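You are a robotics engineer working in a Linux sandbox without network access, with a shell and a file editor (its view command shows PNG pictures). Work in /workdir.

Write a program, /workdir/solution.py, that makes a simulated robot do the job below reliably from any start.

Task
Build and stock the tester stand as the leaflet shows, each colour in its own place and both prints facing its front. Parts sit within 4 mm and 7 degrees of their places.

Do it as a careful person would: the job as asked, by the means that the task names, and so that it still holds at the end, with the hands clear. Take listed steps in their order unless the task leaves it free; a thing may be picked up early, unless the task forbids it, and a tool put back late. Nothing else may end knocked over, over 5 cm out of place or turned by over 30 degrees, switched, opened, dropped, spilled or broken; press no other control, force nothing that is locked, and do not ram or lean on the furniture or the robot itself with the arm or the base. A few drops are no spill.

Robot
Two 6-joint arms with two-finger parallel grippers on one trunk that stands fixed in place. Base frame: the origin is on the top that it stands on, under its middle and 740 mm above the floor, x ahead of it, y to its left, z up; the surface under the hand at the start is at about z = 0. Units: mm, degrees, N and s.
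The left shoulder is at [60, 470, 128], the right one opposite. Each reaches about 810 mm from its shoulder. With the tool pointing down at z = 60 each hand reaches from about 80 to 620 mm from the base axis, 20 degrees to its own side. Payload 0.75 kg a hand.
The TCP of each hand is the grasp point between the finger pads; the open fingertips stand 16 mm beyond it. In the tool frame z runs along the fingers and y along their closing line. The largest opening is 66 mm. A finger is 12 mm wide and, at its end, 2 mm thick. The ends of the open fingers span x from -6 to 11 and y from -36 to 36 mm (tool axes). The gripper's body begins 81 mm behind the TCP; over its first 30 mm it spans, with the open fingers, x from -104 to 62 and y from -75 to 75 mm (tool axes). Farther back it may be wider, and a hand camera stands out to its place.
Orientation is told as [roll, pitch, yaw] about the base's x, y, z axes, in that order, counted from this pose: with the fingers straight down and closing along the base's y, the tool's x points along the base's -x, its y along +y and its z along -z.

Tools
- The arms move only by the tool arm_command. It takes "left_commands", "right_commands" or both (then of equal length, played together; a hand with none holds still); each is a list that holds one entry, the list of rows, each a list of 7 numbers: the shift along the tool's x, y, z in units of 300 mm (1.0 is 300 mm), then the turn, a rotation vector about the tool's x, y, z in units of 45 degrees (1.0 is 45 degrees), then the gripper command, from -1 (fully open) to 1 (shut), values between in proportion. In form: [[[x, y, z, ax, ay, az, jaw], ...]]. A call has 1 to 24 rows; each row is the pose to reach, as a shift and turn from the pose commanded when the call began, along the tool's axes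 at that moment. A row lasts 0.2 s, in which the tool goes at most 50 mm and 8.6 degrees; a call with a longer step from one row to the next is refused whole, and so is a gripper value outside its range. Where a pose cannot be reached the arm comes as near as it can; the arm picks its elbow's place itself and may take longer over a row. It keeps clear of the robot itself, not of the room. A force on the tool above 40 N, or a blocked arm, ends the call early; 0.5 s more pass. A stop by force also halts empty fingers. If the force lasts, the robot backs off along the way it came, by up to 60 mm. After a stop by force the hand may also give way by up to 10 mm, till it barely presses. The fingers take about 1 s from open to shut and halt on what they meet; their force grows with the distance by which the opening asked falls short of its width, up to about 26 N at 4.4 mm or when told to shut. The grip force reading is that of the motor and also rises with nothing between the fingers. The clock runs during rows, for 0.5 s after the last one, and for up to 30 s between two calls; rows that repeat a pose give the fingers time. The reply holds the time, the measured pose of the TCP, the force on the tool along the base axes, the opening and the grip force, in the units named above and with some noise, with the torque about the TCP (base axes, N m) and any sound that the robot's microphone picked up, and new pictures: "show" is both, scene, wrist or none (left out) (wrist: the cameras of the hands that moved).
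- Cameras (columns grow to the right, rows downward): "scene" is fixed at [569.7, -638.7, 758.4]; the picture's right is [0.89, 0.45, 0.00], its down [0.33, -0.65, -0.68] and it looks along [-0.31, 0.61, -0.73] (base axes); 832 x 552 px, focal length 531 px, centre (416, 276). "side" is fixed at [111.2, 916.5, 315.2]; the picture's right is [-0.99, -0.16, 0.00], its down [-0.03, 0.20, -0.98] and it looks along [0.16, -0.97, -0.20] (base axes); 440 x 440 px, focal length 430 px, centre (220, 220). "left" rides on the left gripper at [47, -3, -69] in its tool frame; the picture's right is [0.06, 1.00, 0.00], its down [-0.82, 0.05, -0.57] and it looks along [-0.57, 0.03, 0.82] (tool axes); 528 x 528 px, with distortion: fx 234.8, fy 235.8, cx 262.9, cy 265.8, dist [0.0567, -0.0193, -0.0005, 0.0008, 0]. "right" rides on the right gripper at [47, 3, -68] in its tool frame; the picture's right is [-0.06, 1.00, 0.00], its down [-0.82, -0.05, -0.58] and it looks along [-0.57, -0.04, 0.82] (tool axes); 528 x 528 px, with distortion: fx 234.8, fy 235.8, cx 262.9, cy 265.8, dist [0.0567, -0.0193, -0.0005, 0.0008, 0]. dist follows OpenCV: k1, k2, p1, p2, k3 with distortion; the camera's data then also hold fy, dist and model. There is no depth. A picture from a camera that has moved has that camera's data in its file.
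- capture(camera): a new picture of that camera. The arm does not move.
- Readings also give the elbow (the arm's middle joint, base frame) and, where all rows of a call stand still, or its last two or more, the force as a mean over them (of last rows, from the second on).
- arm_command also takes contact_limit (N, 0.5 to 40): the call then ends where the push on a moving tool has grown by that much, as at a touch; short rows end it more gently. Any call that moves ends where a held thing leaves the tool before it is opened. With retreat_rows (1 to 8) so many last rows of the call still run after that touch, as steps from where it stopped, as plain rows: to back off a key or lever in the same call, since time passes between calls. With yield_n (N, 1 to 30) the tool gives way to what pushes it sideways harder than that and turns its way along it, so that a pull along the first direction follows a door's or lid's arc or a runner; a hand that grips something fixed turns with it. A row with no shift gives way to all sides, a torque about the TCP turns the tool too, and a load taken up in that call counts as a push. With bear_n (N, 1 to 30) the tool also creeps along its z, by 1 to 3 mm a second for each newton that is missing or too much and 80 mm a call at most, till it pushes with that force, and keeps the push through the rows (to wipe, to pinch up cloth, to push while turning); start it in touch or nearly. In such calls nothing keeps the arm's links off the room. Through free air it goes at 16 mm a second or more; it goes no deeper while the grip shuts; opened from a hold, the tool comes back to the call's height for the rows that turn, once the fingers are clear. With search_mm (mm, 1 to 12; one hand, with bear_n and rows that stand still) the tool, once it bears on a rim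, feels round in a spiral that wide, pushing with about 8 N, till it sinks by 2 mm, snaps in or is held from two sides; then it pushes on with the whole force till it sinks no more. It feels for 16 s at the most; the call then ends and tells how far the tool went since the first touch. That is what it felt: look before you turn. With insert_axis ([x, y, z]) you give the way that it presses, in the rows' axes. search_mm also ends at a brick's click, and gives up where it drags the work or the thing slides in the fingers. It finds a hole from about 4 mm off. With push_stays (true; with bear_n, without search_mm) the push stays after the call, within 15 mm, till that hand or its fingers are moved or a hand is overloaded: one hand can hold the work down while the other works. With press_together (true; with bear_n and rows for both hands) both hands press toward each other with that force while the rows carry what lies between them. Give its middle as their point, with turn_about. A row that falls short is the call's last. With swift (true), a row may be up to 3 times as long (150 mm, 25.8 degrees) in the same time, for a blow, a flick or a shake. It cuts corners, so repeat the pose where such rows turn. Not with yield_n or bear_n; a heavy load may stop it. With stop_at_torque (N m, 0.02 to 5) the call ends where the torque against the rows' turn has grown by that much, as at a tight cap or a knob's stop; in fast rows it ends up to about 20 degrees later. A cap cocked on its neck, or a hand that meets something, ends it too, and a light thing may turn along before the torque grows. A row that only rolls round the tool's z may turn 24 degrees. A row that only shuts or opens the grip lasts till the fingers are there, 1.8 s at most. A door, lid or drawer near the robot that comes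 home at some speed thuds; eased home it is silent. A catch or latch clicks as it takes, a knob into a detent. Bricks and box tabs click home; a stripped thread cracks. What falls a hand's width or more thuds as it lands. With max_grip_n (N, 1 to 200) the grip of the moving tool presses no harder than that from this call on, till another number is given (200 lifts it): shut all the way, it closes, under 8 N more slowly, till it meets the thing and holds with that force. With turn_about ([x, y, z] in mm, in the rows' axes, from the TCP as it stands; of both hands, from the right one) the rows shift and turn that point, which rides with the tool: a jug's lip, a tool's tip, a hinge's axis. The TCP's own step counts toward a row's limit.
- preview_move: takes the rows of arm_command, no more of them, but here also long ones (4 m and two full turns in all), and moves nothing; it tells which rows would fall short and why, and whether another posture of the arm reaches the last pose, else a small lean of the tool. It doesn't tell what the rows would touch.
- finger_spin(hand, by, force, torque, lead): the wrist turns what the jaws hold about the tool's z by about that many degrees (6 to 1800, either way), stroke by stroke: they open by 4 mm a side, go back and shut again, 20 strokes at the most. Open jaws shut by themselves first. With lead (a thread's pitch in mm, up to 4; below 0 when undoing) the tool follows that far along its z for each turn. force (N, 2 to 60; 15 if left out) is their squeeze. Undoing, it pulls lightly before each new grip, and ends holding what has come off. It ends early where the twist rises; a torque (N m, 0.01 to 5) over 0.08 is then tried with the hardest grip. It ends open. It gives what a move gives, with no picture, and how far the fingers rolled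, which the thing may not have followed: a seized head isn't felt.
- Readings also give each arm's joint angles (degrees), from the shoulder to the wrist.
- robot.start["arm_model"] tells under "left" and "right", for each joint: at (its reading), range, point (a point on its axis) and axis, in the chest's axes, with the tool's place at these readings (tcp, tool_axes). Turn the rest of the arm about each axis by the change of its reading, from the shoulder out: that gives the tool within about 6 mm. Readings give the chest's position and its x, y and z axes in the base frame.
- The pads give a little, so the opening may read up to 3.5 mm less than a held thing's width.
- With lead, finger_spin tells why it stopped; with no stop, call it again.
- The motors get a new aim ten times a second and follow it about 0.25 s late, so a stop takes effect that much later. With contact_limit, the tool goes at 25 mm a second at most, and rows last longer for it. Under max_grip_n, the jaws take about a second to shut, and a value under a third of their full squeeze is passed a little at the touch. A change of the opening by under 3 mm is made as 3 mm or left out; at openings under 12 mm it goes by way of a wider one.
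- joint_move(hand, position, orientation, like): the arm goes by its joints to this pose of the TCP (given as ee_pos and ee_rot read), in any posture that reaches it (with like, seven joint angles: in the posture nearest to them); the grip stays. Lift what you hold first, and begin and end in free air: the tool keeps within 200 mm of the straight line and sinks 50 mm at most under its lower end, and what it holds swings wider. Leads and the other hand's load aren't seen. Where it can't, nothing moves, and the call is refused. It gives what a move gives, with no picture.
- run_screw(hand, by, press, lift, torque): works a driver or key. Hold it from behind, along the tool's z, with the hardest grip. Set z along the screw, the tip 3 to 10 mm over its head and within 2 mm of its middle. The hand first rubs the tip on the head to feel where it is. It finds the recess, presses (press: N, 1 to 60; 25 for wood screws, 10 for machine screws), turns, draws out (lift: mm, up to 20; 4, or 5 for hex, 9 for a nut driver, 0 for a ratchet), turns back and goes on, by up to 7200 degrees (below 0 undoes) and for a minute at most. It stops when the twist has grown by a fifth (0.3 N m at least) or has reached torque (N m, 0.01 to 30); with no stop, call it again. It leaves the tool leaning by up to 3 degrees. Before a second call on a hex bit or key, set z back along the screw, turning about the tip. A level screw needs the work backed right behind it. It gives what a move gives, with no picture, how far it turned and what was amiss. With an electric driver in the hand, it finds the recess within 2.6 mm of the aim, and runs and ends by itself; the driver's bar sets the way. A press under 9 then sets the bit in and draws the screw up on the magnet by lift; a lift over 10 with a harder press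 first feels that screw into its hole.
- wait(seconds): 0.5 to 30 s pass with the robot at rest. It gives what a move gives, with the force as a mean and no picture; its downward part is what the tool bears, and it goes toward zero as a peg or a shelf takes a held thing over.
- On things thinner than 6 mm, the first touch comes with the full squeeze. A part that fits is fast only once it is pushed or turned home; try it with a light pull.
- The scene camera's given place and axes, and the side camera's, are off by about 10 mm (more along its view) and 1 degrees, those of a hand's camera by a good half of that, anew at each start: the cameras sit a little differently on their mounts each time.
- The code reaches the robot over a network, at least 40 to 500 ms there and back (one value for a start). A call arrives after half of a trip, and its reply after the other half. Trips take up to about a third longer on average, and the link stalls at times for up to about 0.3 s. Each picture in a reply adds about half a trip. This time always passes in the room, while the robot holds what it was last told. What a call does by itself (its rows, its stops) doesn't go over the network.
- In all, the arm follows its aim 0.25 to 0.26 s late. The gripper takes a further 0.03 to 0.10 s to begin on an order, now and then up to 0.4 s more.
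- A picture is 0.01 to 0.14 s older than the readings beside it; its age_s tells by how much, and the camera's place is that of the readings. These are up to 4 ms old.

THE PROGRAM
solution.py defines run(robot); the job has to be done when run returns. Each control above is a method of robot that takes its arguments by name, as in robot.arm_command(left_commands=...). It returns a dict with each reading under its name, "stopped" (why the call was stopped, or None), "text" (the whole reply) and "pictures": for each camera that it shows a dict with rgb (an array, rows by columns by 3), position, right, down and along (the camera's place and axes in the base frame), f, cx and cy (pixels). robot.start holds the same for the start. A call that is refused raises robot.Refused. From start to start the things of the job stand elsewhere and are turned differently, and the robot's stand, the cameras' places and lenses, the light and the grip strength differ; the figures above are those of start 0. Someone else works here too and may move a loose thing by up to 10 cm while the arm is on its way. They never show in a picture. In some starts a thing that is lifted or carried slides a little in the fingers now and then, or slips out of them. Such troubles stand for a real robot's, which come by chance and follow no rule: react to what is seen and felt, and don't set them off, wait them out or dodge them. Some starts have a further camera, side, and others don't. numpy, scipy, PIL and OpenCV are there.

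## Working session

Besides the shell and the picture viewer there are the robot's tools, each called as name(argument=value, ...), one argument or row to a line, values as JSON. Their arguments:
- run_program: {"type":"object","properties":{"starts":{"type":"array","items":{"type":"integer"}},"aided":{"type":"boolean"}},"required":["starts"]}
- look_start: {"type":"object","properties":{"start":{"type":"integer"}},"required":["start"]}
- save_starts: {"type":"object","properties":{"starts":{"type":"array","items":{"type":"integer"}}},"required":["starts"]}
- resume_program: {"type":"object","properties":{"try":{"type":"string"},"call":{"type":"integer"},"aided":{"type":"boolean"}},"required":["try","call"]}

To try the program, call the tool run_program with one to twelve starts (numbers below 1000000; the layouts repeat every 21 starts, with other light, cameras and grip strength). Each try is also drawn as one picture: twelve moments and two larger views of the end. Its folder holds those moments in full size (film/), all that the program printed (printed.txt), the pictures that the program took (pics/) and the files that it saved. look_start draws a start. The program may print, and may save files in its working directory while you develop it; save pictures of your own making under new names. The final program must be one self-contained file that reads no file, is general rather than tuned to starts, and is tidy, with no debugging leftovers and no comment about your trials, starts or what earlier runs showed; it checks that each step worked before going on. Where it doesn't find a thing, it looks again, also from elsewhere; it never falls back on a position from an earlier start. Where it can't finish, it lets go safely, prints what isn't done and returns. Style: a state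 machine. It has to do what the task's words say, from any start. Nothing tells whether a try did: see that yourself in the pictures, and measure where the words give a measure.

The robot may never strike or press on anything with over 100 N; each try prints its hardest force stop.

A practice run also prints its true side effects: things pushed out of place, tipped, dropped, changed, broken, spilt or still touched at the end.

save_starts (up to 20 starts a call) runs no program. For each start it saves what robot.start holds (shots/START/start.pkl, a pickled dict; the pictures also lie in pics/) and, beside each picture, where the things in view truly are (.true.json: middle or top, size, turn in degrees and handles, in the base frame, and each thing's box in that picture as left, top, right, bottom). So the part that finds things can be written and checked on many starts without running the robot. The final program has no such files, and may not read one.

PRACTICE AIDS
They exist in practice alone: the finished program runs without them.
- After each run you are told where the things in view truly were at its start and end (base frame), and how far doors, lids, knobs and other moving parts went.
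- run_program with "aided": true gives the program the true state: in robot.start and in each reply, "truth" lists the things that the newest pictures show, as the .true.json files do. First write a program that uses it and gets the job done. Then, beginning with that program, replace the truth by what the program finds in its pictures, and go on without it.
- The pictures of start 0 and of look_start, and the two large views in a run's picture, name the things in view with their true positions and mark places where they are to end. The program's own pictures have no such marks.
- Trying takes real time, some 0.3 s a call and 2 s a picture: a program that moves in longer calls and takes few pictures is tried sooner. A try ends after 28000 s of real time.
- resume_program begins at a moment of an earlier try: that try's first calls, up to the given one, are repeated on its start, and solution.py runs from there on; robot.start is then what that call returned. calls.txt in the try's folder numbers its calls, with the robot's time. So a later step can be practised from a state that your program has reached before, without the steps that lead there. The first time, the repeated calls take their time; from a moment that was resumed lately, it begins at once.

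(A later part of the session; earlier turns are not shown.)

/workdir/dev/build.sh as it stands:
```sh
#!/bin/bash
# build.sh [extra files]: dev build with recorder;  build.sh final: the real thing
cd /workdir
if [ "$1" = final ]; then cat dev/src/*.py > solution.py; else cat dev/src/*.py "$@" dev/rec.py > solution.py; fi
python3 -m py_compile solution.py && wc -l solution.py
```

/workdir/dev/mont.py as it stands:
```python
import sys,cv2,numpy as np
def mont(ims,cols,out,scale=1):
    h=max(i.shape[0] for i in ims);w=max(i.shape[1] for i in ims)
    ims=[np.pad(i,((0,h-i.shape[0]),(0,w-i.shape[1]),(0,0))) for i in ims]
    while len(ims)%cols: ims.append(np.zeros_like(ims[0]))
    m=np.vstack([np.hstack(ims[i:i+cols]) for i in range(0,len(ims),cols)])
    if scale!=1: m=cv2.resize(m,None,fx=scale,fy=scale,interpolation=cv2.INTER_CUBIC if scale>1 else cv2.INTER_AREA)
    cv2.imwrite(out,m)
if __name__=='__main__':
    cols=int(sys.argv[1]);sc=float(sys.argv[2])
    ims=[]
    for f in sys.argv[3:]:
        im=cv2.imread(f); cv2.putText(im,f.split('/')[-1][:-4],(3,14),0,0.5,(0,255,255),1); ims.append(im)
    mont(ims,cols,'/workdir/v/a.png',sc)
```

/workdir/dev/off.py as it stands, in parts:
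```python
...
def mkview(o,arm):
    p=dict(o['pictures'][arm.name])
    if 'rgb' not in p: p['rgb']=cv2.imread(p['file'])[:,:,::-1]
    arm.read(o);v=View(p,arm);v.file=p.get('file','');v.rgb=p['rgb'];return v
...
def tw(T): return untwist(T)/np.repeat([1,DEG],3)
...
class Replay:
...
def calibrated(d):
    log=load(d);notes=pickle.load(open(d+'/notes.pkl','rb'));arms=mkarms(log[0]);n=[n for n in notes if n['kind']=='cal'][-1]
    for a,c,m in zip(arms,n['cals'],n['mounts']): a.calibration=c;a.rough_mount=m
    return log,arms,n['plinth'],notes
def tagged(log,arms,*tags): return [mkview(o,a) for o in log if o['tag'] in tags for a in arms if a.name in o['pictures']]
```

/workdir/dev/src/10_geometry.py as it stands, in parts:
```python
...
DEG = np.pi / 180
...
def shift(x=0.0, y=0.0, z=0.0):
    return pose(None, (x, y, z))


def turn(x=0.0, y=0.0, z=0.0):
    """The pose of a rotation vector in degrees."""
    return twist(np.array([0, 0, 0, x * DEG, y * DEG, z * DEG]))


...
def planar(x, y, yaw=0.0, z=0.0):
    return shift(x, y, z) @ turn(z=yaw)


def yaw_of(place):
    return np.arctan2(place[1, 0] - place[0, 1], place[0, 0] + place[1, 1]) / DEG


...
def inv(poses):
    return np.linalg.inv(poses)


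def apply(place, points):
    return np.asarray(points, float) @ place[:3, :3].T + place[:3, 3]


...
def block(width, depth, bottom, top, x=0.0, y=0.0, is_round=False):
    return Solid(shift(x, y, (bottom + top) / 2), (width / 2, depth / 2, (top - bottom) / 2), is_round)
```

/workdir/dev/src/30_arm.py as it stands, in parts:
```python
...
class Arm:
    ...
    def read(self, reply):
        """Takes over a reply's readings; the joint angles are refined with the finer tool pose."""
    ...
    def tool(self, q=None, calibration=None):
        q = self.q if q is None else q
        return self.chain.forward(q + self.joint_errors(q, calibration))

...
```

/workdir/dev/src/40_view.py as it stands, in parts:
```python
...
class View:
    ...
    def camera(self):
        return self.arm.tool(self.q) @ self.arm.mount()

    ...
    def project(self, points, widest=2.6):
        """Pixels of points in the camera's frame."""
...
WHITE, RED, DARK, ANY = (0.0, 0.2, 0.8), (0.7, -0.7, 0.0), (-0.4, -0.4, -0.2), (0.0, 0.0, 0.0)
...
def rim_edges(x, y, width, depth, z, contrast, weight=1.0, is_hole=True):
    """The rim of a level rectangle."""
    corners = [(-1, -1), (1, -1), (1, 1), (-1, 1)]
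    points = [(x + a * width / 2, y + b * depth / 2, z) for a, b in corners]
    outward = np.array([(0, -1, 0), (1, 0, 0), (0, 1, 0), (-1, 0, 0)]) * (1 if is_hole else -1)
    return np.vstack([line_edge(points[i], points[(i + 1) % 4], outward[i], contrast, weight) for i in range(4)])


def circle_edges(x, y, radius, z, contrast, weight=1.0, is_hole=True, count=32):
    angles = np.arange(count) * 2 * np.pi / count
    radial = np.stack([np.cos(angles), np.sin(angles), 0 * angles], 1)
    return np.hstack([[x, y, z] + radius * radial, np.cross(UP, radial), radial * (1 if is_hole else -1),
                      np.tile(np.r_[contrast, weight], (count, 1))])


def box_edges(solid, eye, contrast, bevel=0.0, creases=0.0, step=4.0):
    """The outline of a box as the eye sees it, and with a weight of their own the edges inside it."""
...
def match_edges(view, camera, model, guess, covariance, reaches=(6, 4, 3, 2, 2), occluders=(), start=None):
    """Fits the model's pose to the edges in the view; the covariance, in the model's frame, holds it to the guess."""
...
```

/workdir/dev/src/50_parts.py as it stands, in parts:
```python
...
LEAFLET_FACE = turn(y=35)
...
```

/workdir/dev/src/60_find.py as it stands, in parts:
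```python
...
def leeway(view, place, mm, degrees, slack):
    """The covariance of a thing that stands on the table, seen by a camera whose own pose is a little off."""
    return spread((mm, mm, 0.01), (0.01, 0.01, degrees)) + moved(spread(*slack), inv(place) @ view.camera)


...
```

View /workdir/v/a.png

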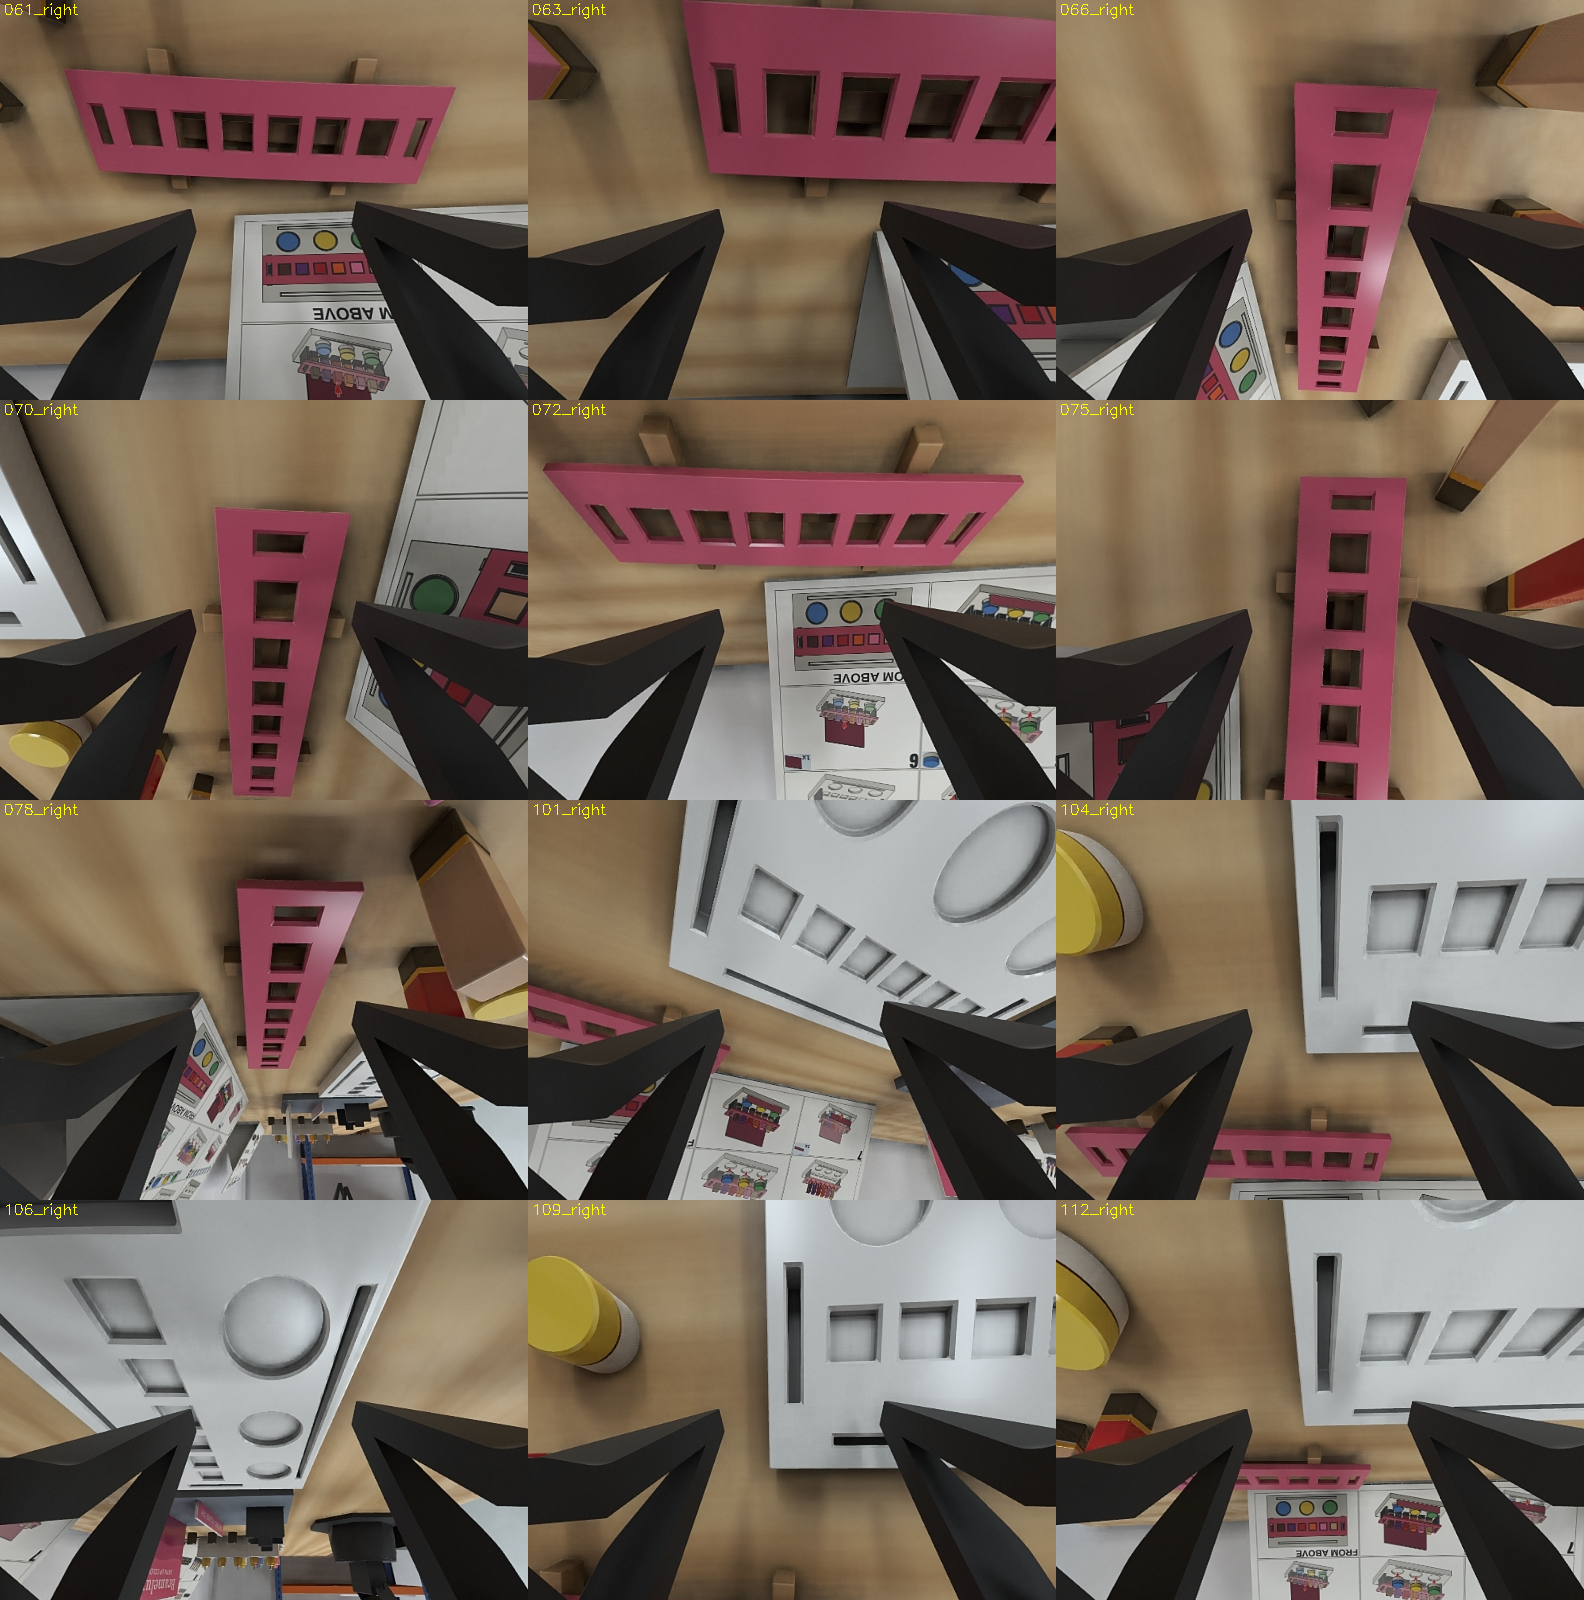

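View /workdir/v/b.png

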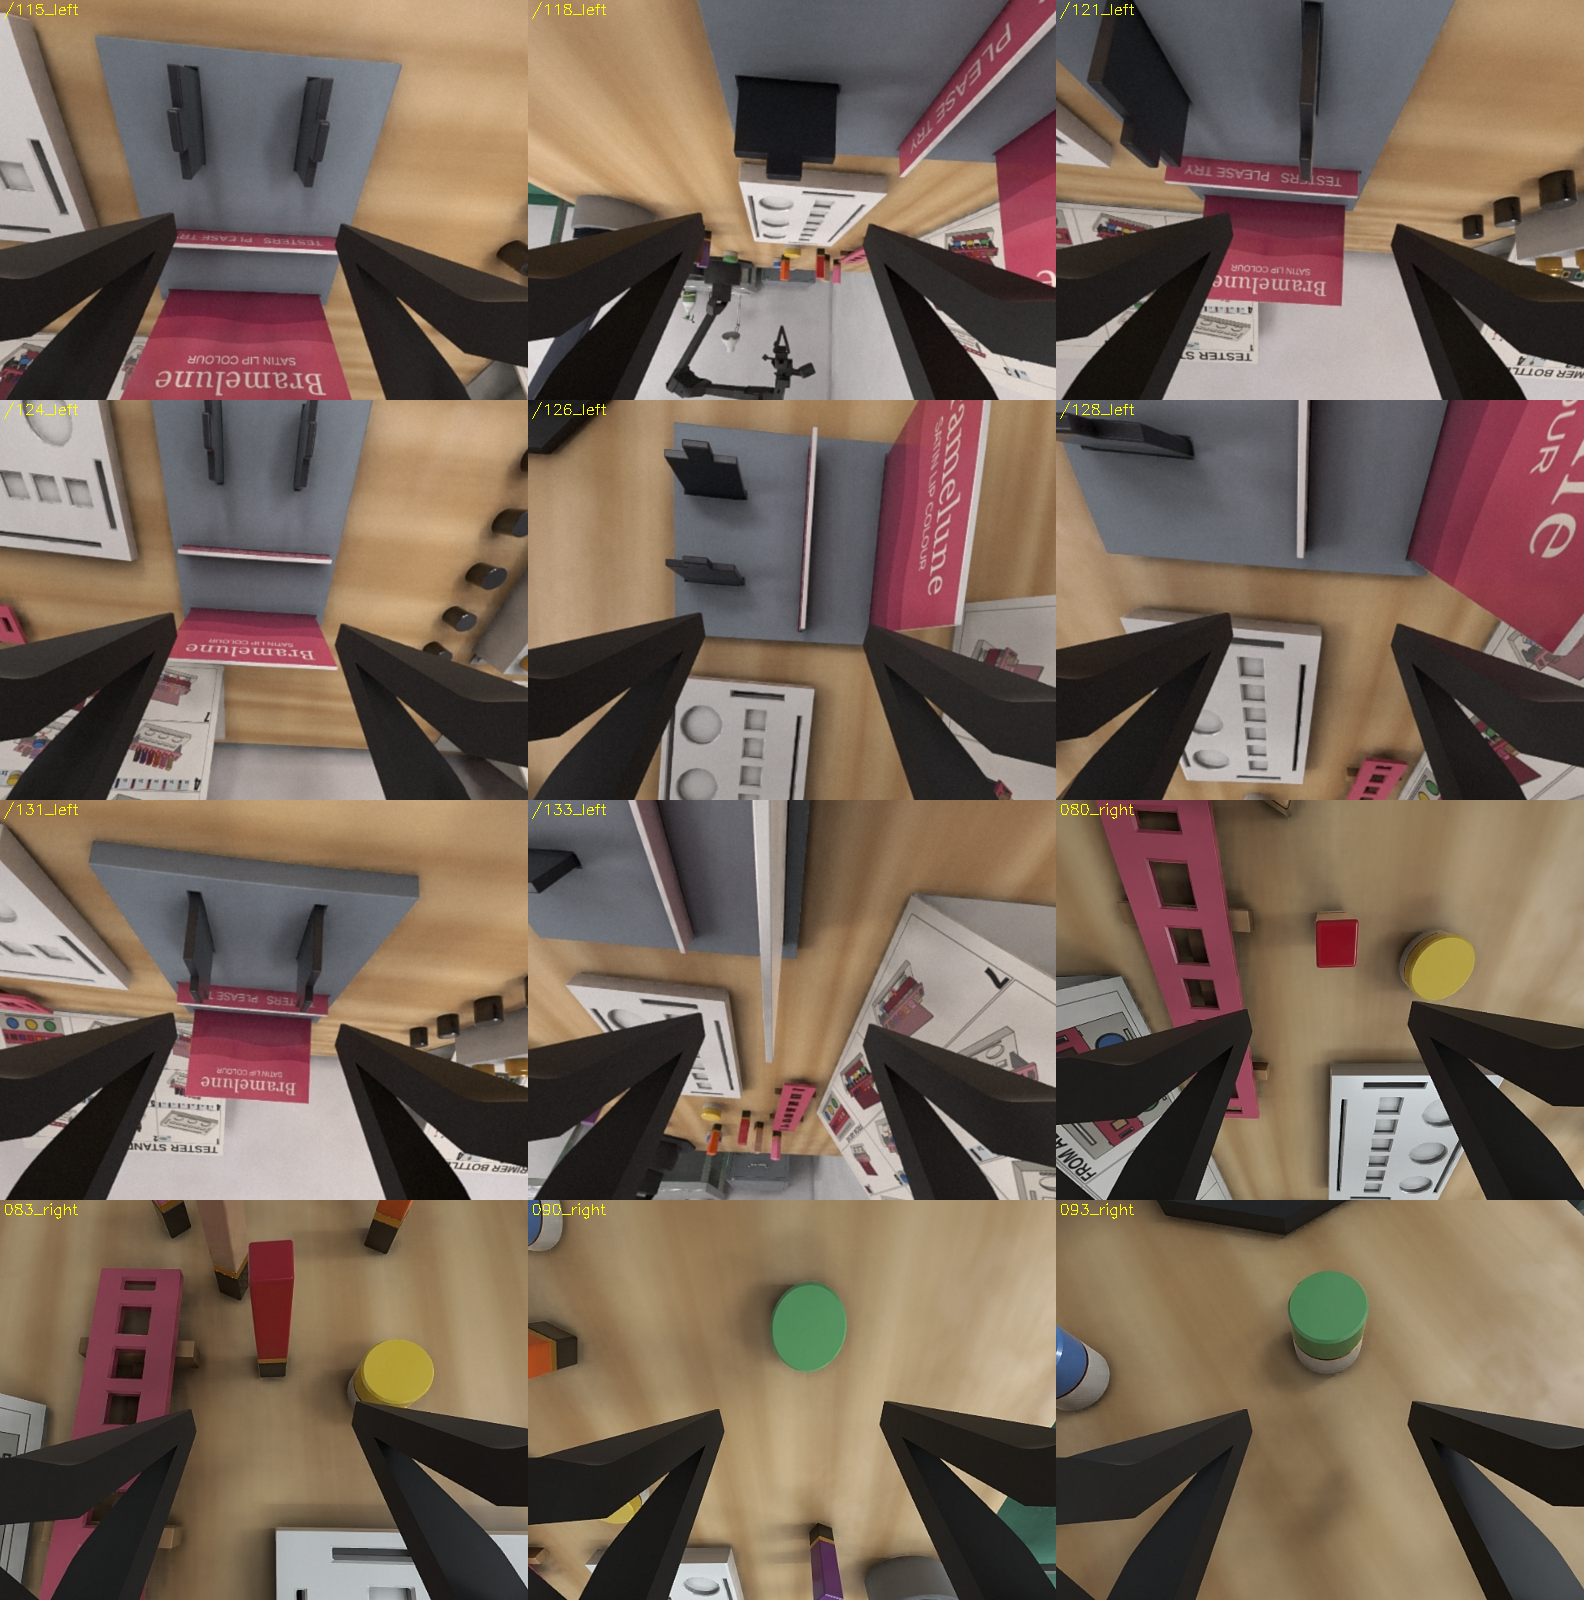

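View /workdir/v/c.png

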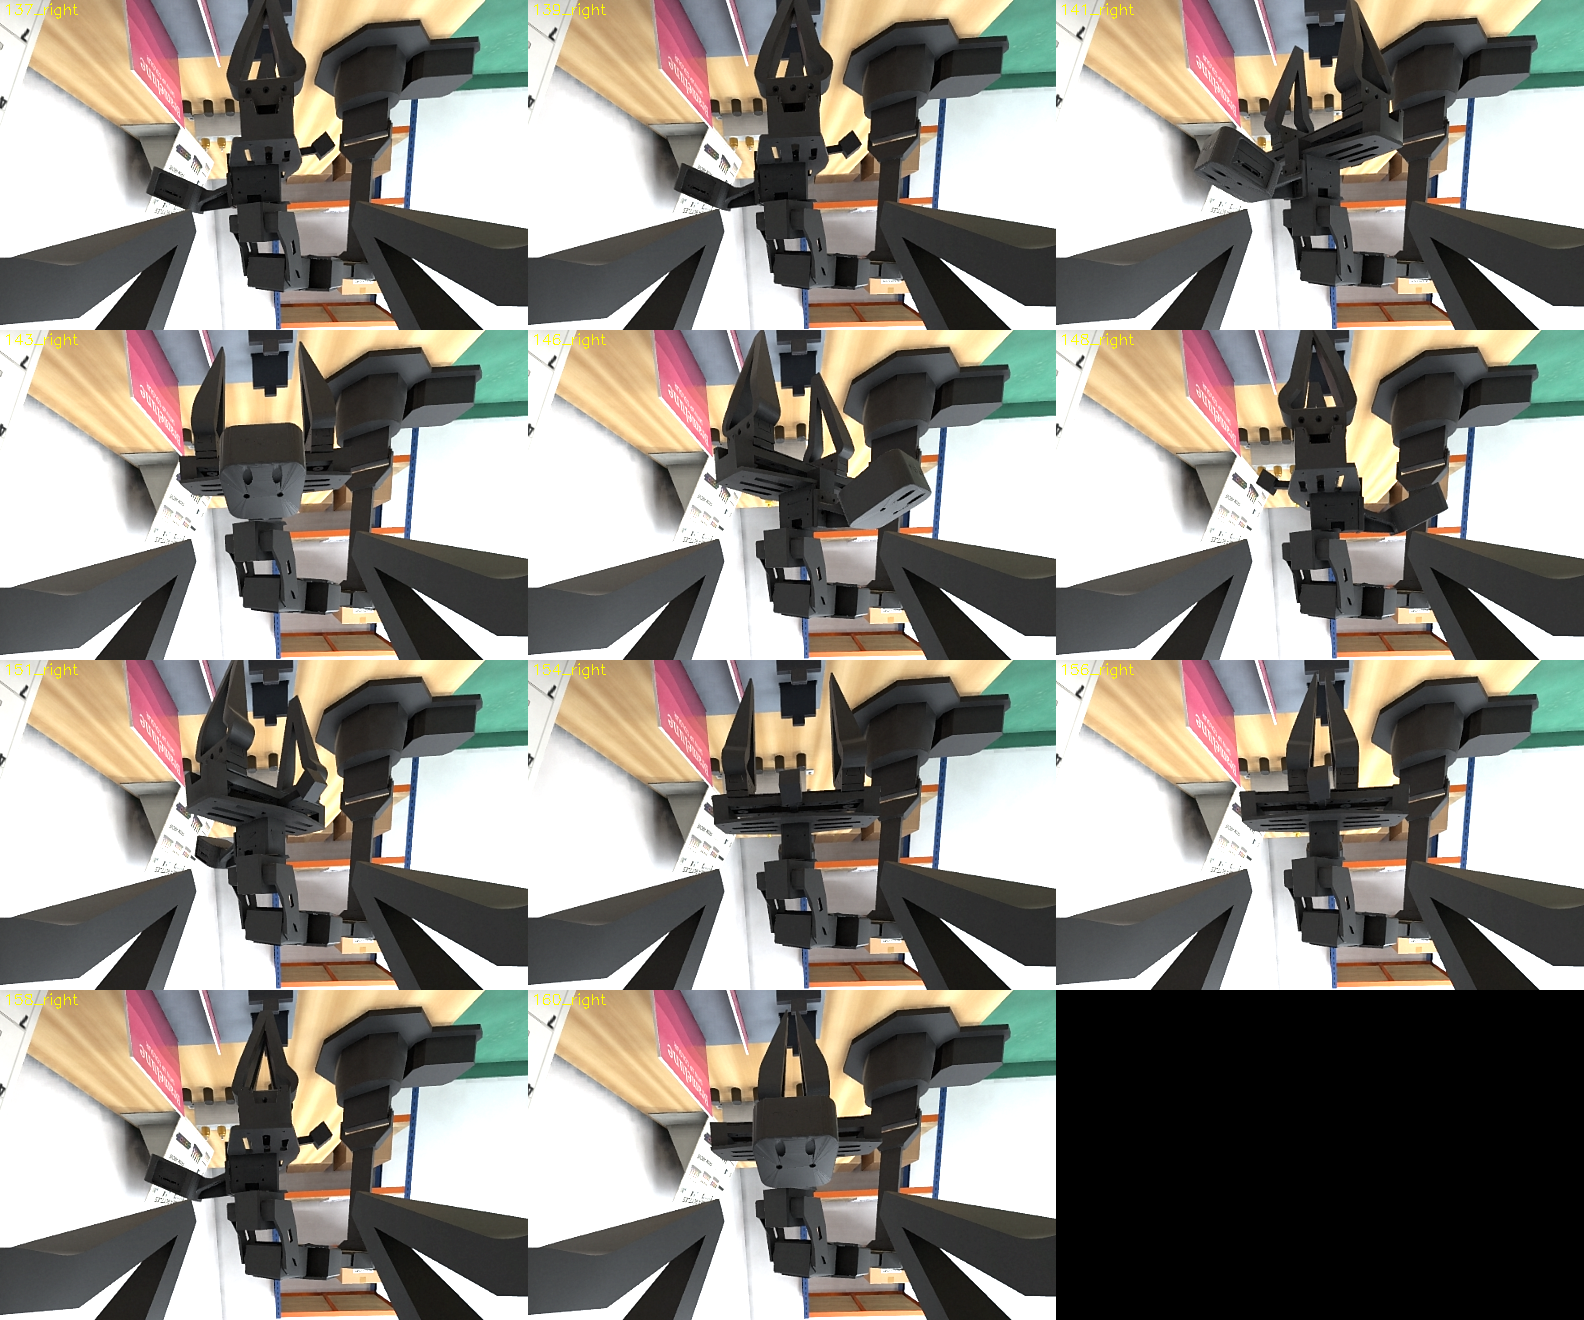

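```bash
cd /workdir; cat >> dev/off.py <<'E'
def rectify(v,plane,xr,yr,s=5,cam=None,tick=10,gamma=1):
    cam=v.camera if cam is None else cam
    x,y=np.meshgrid(np.arange(xr[0],xr[1],1/s),np.arange(yr[1],yr[0],-1/s))
    u=v.project(apply(inv(cam)@plane,np.stack([x,y,0*x],-1))).astype('f4')
    im=cv2.remap(np.ascontiguousarray(v.rgb[:,:,::-1]),u,None,cv2.INTER_CUBIC);im=(255*(im/255.)**gamma).astype('u1')
    for a in range(-300,300,tick):
        if xr[0]<a<xr[1]:
            c=int(round((a-xr[0])*s));im[::6,c]=(0,255,0);cv2.putText(im,str(a),(c+1,10),0,.35,(0,255,255))
        if yr[0]<a<yr[1]:
            r=int(round((yr[1]-a)*s));im[r,::6]=(0,255,0);cv2.putText(im,str(a),(1,r-1),0,.35,(0,255,255))
    return im
XZ=turn(x=90);YZ=turn(z=90)@turn(x=90)
E
cat > /tmp/a.py <<'E'
import sys; sys.path.insert(0,'/workdir/dev')
from off import *
log,arms,P,_=calibrated('runs/010_start17');L,R=arms
ims=[]
H=[o for o in log if o['tag']=='hull' and 'right' in o['pictures']]
for k,pl in((1,XZ),(7,YZ),(3,YZ@shift(z=-85))):
    o=H[k];L.read(o);v=mkview(o,R)
    ims.append(rectify(v,L.tool()@pl,(-120,100),(-230,30),2.4,tick=20,gamma=.5))
mont(ims,3,'v/a.png')
V=tagged(log,arms,'deck');ims=[]
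def dm(eye): return rim_edges(0,0,232,56,6,RED,is_hole=False)
for v in (V[1],V[2],V[3],V[5]):
    g=planar(455,-145,-95,14)
    m=match_edges(v,v.camera,dm,g,leeway(v,g,8,3,(.5,.2)),(20,14,8,4,3,2));print(m.place[:3,3],yaw_of(m.place),m.support)
    c=apply(inv(m.place),v.camera[:3,3]);print('eye',c)
    ims.append(rectify(v,m.place@shift(z=6),(30,120) if c[0]>0 else (-120,-30),(-32,32),8,gamma=.7))
mont(ims,2,'v/b.png')
E
python3 /tmp/a.py
```

```text
[ 454.71 -142.96   14.02] -95.19522778624956 1.0
eye [ 76.45  -3.86 127.15]
[ 454.43 -143.33   14.29] -95.24053418629052 1.0
eye [112.88  15.85 123.  ]
[ 454.93 -143.14   13.87] -95.1247585027565 1.0
eye [-120.71   -6.96  122.73]
[ 455.34 -142.86   13.86] -95.00350069605051 1.0
eye [ 16.7    7.29 135.2 ]
```

View /workdir/v/a.png

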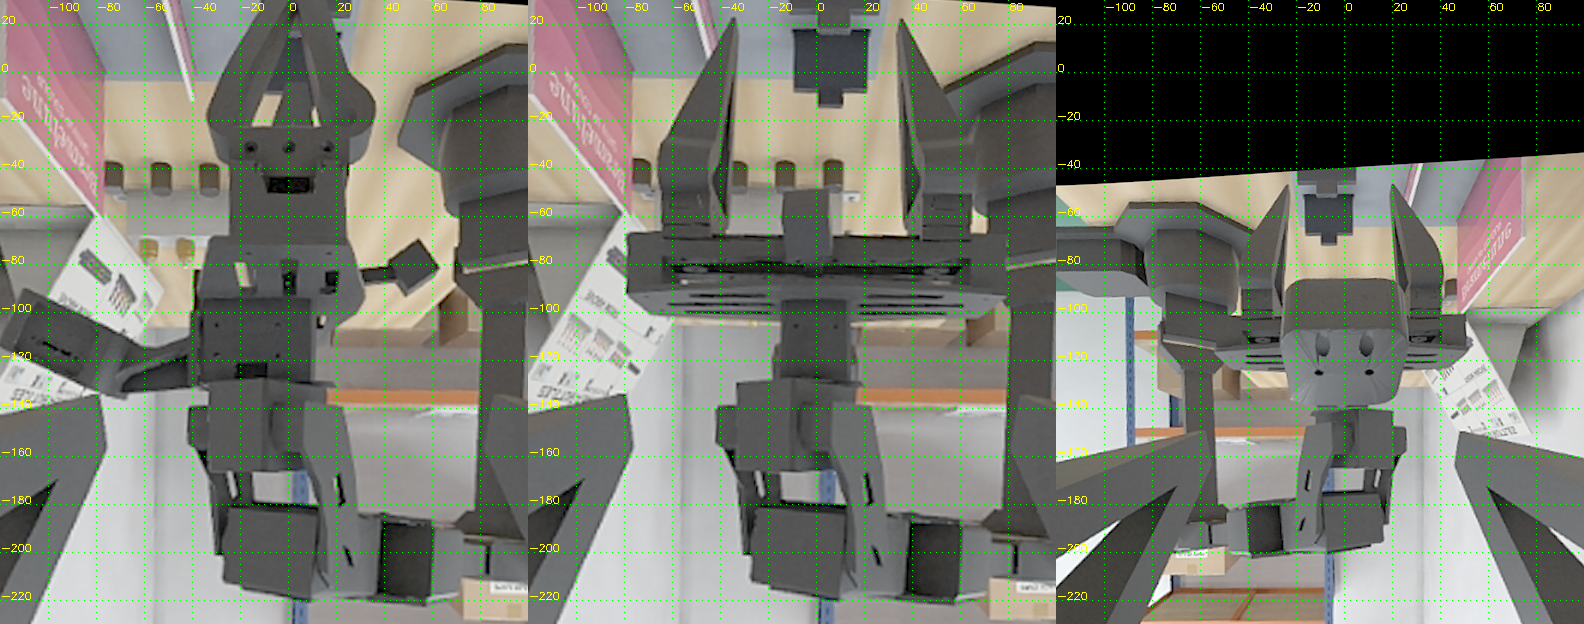

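View /workdir/v/b.png

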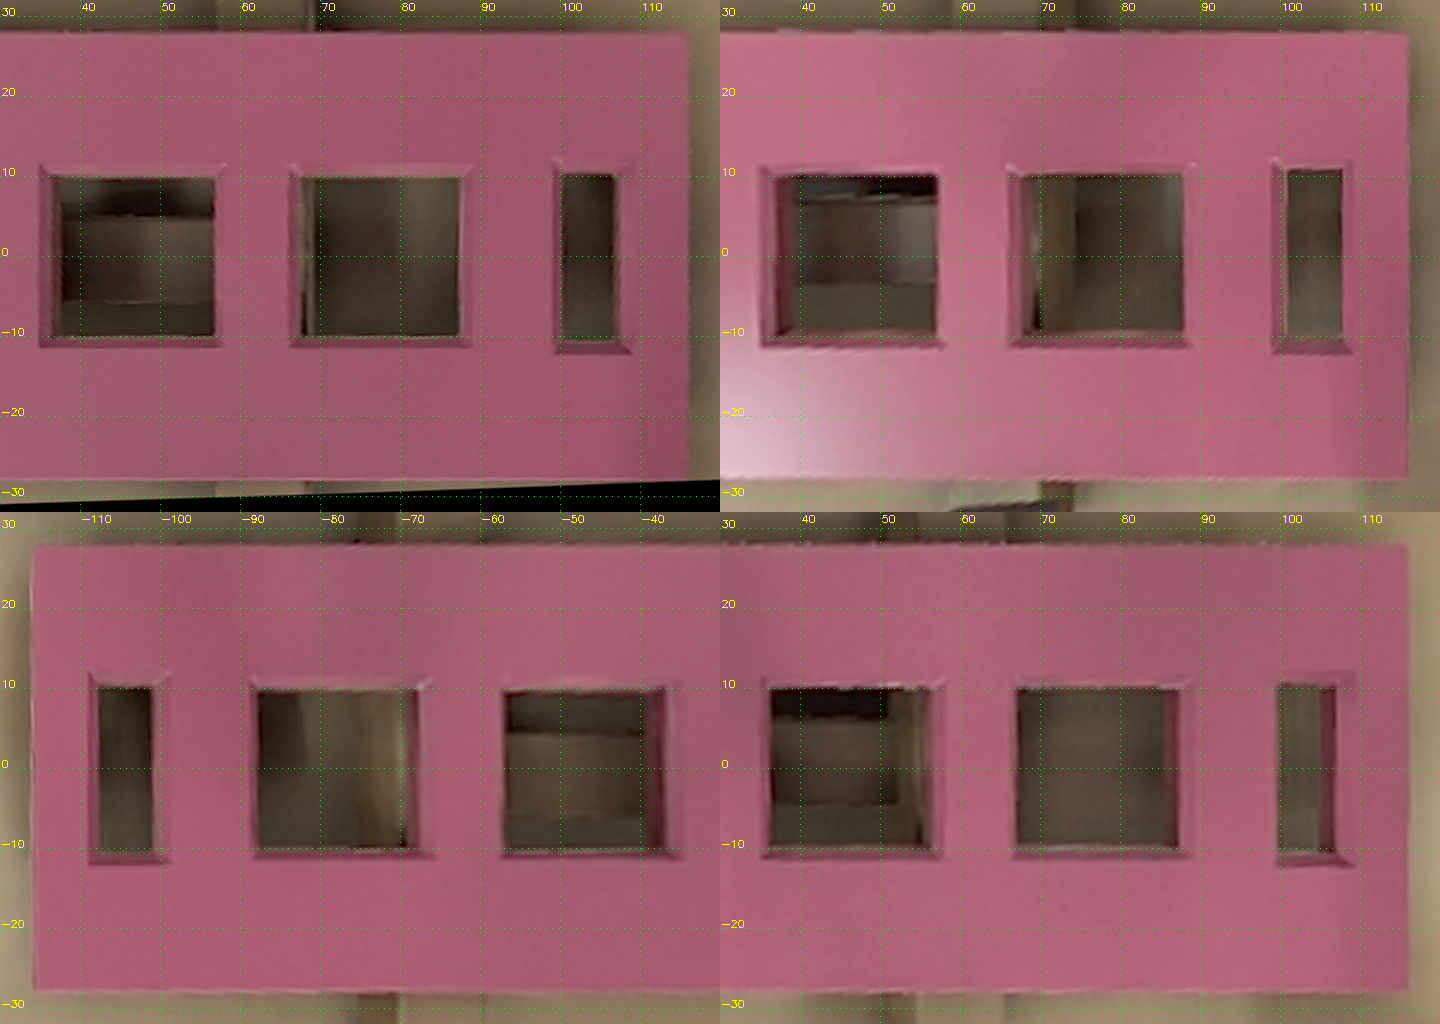

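```bash
cd /workdir; cat > /tmp/a.py <<'E'
import sys; sys.path.insert(0,'/workdir/dev')
from off import *
log,arms,P,_=calibrated('runs/010_start17');L,R=arms
print(log[0]['chest position'],log[0]['chest axes'])
V=tagged(log,arms,'rack');ims=[]
ims.append(rectify(V[0],planar(266,300,0,16),(-60,60),(-110,110),3.5,gamma=.7))
ims.append(rectify(V[4],planar(266,300,0,16),(-60,210),(-110,110),3.5,gamma=.7,tick=20))
mont(ims,2,'v/a.png')
ims=[]
ims.append(rectify(V[1],planar(266,340+3-3,0,0)@XZ,(-45,45),(-5,85),6,gamma=.5))
ims.append(rectify(V[4],planar(266,340-3-3,0,0)@XZ,(-45,45),(-5,85),6,gamma=.5))
ims.append(rectify(V[6],planar(266-28-6,300,0,0)@YZ,(-55,55),(-5,85),6,gamma=.5))
ims.append(rectify(V[0],planar(266,300,0,72),(-45,45),(-55,55),5,gamma=.5))
W=tagged(log,arms,'plinth')
for v in (W[1],W[2]):
    m=match_edges(v,v.camera,plinth_edges,P,leeway(v,P,3,1,(.5,.2)));print(tw(inv(P)@m.place),m.support,apply(inv(m.place),v.camera[:3,3]))
    ims.append(rectify(v,m.place@shift(z=22),(30,120),(-65,50),5.5,gamma=1.3))
mont(ims,3,'v/b.png')
E
python3 /tmp/a.py
```

```text
[-0.1, -0.0, 127.9] [[1.0, 0.0, 0.0], [0.0, 1.0, 0.0], [0.0, 0.0, 1.0]]
[-0.63  0.18  0.12 -0.05  0.06 -0.08] 0.8682328907048008 [106.4    8.11 131.2 ]
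[ 0.37 -0.11 -0.14  0.02  0.09 -0.14] 0.9347442680776014 [134.26 -33.12 109.53]
```

View /workdir/v/a.png

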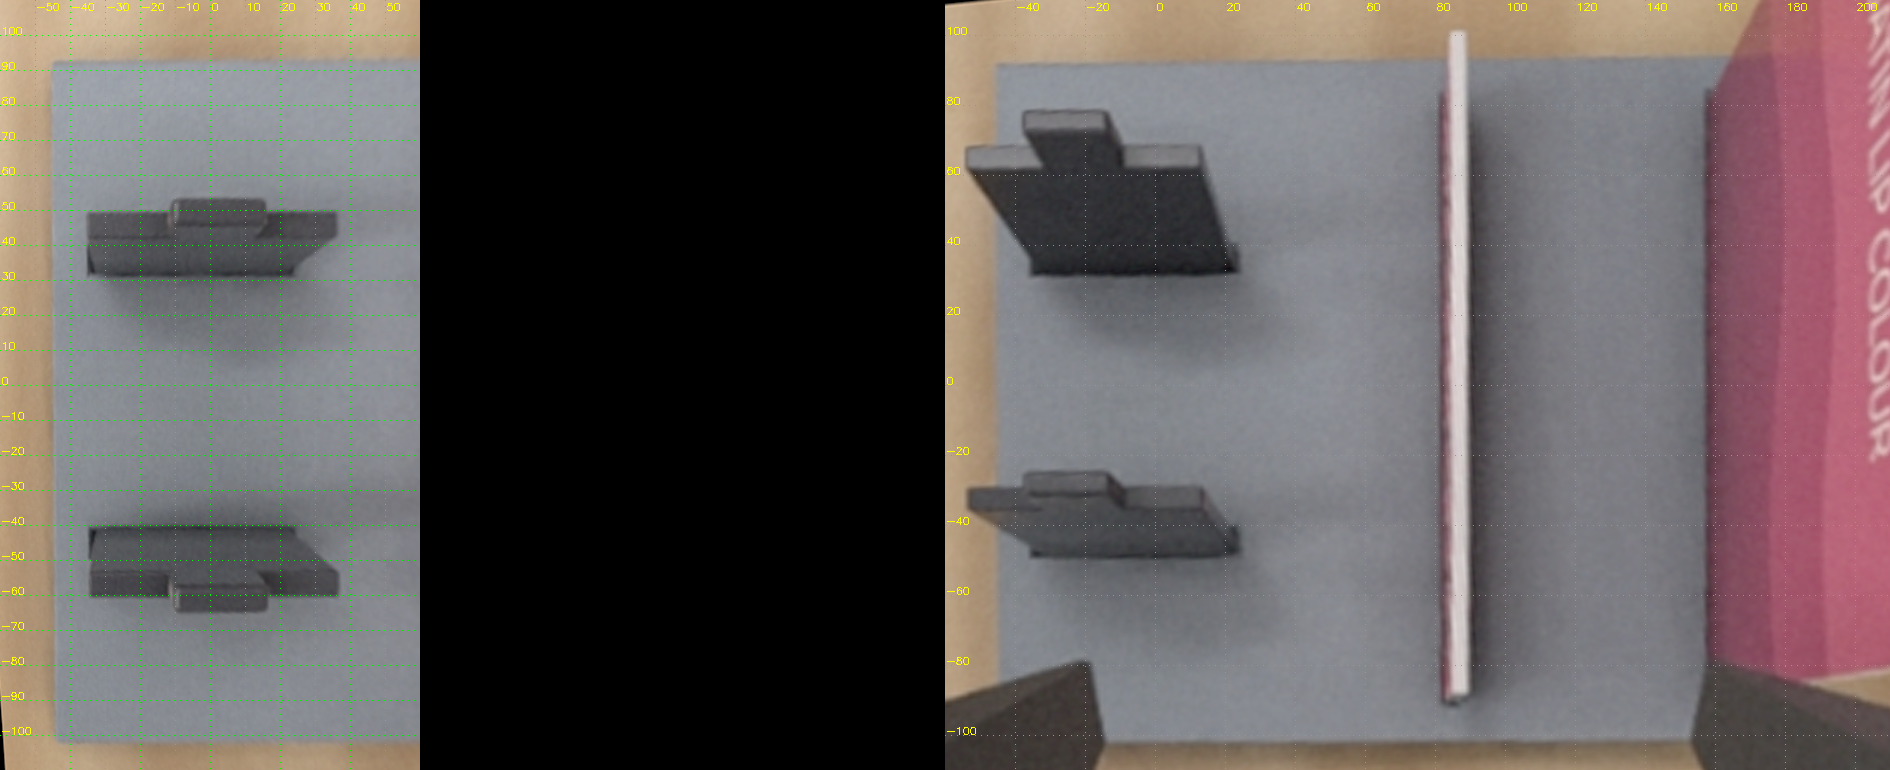

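View /workdir/v/b.png

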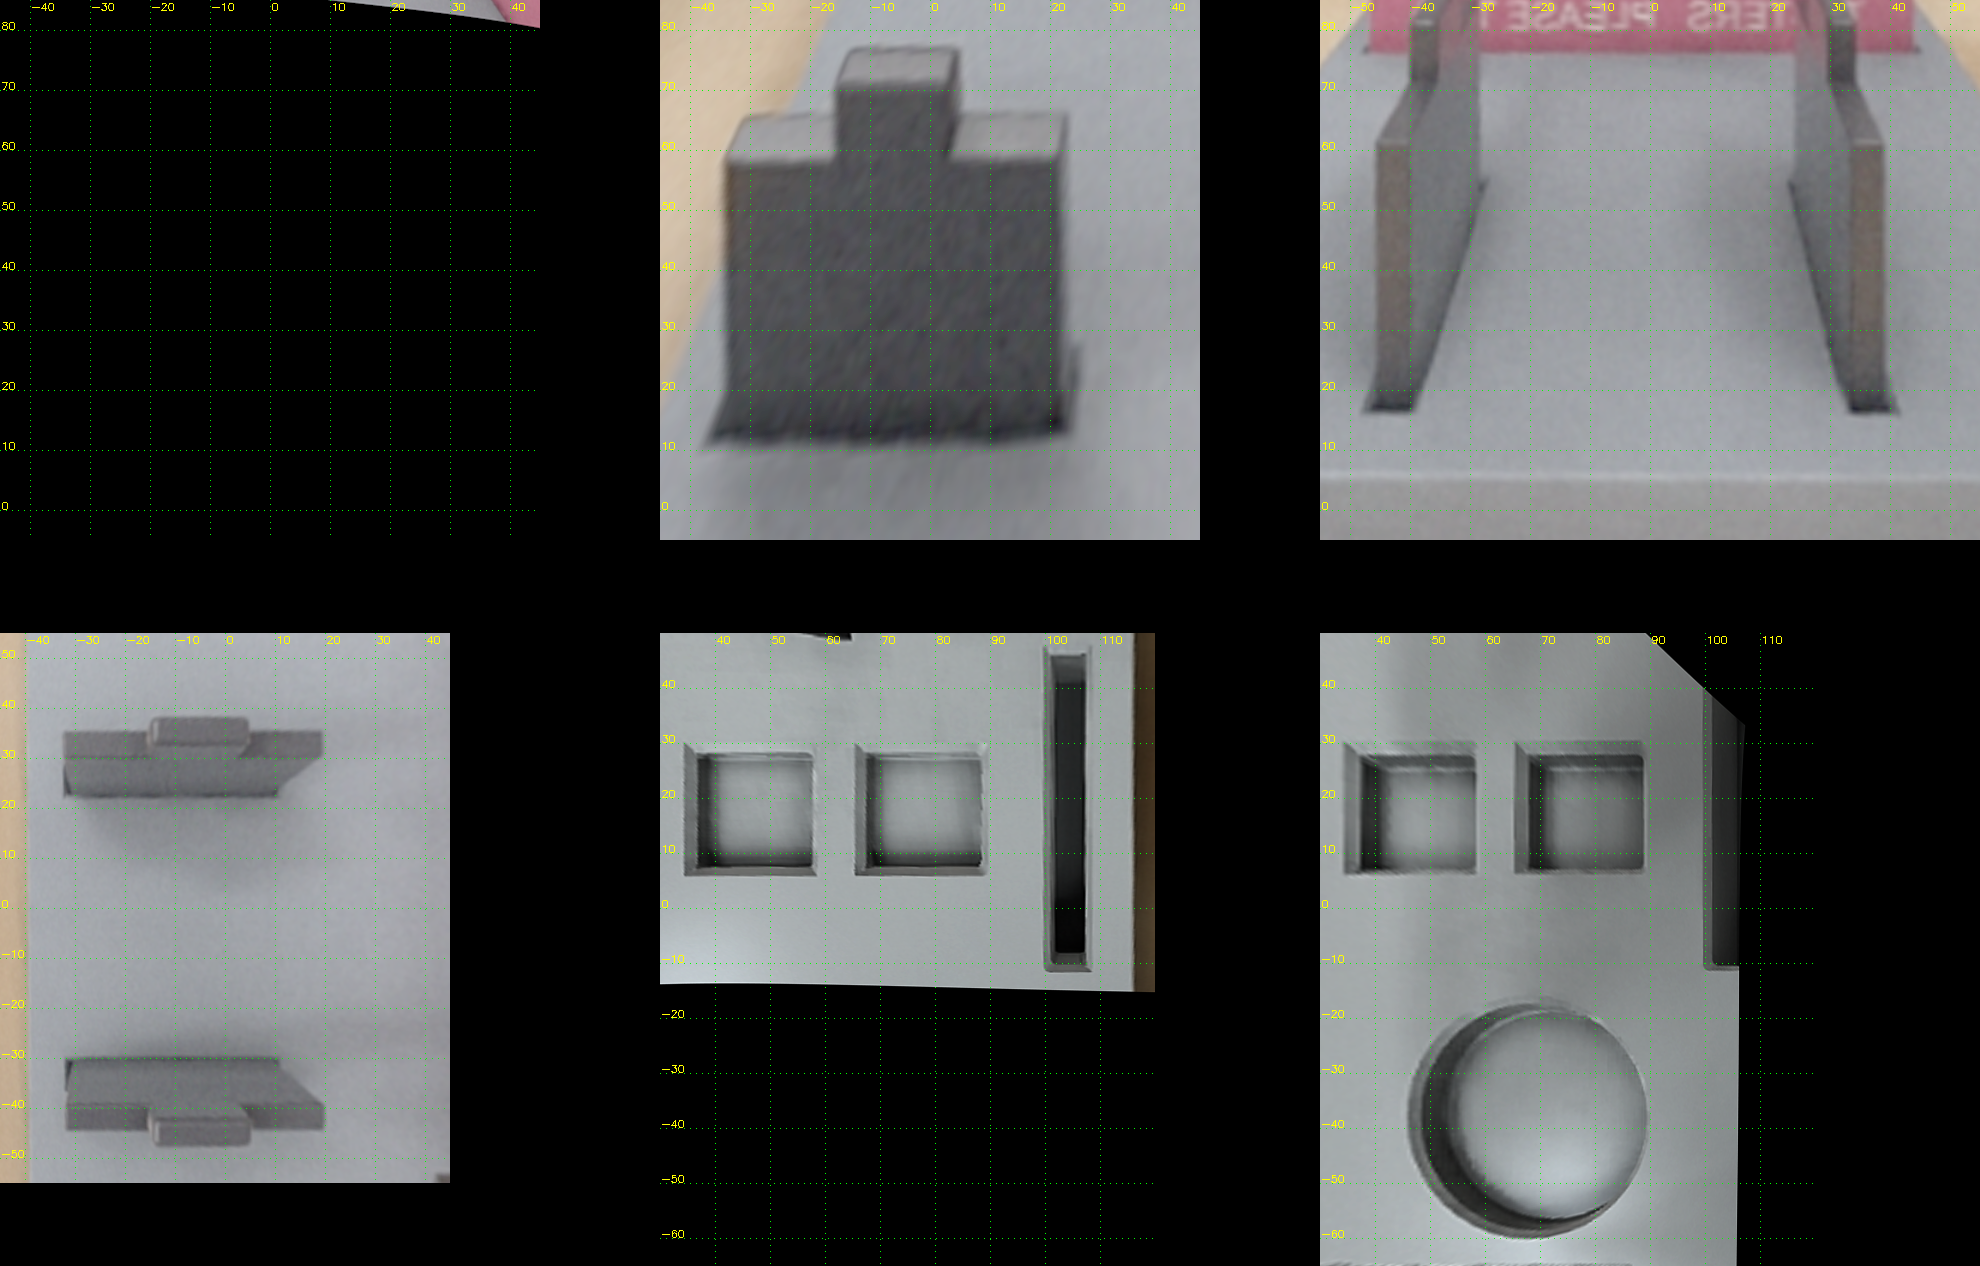

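```bash
cd /workdir
cat > /tmp/a.py <<'E'
import sys; sys.path.insert(0,'/workdir/dev')
from off import *
log,arms,P,_=calibrated('runs/010_start17');L,R=arms
ims=[]
V=tagged(log,arms,'red lipstick');v=V[1]
g=planar(356.5,-195,-91)
m=match_edges(v,v.camera,lambda e:box_edges(block(19,19,0,74),e,ANY,1),g,leeway(v,g,3,3,(.3,.1)));print(m.place[:3,3],yaw_of(m.place),m.support,apply(inv(m.place),v.camera[:3,3]))
ims.append(rectify(v,m.place@shift(x=9.5)@YZ,(-20,20),(-5,95),7,gamma=.7,tick=5))
V=tagged(log,arms,'green balm pot');v=V[1]
g=planar(114.5,-293,0)
m=match_edges(v,v.camera,lambda e:circle_edges(0,0,19.5,27.5,ANY,is_hole=False),g,leeway(v,g,3,.1,(.3,.1)));e=apply(inv(m.place),v.camera[:3,3]);print(m.place[:3,3],m.support,e)
az=np.arctan2(e[1],e[0])/DEG
ims.append(rectify(v,m.place@turn(z=az)@shift(x=20)@YZ,(-25,25),(-5,65),9,gamma=.7,tick=5))
ims.append(rectify(V[0],m.place@shift(z=28),(-25,25),(-25,25),9,gamma=.7,tick=5))
V=tagged(log,arms,'rack')
ims.append(rectify(V[7],planar(425.5,295.5,0,16),(-20,40),(-110,-40),8,gamma=.7,tick=10))
mont(ims,4,'v/a.png')
ims=[]
V=tagged(log,arms,'deck')
LF=planar(621-5.5-96,41-3,-1)@LEAFLET_FACE@turn(z=-90)@turn(x=90)
ims.append(rectify(V[4],LF,(40,230),(-20,140),4,tick=20))
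V=tagged(log,arms,'plinth')
ims.append(rectify(V[4],LF,(40,230),(-20,140),4,tick=20))
mont(ims,2,'v/b.png')
E
python3 /tmp/a.py
```

```text
[ 357.27 -195.13   -0.36] -91.05655242789129 1.0 [-100.91   -0.01  158.91]
[ 115.49 -292.18    0.25] 0.75 [ 51.47  83.73 131.19]
```

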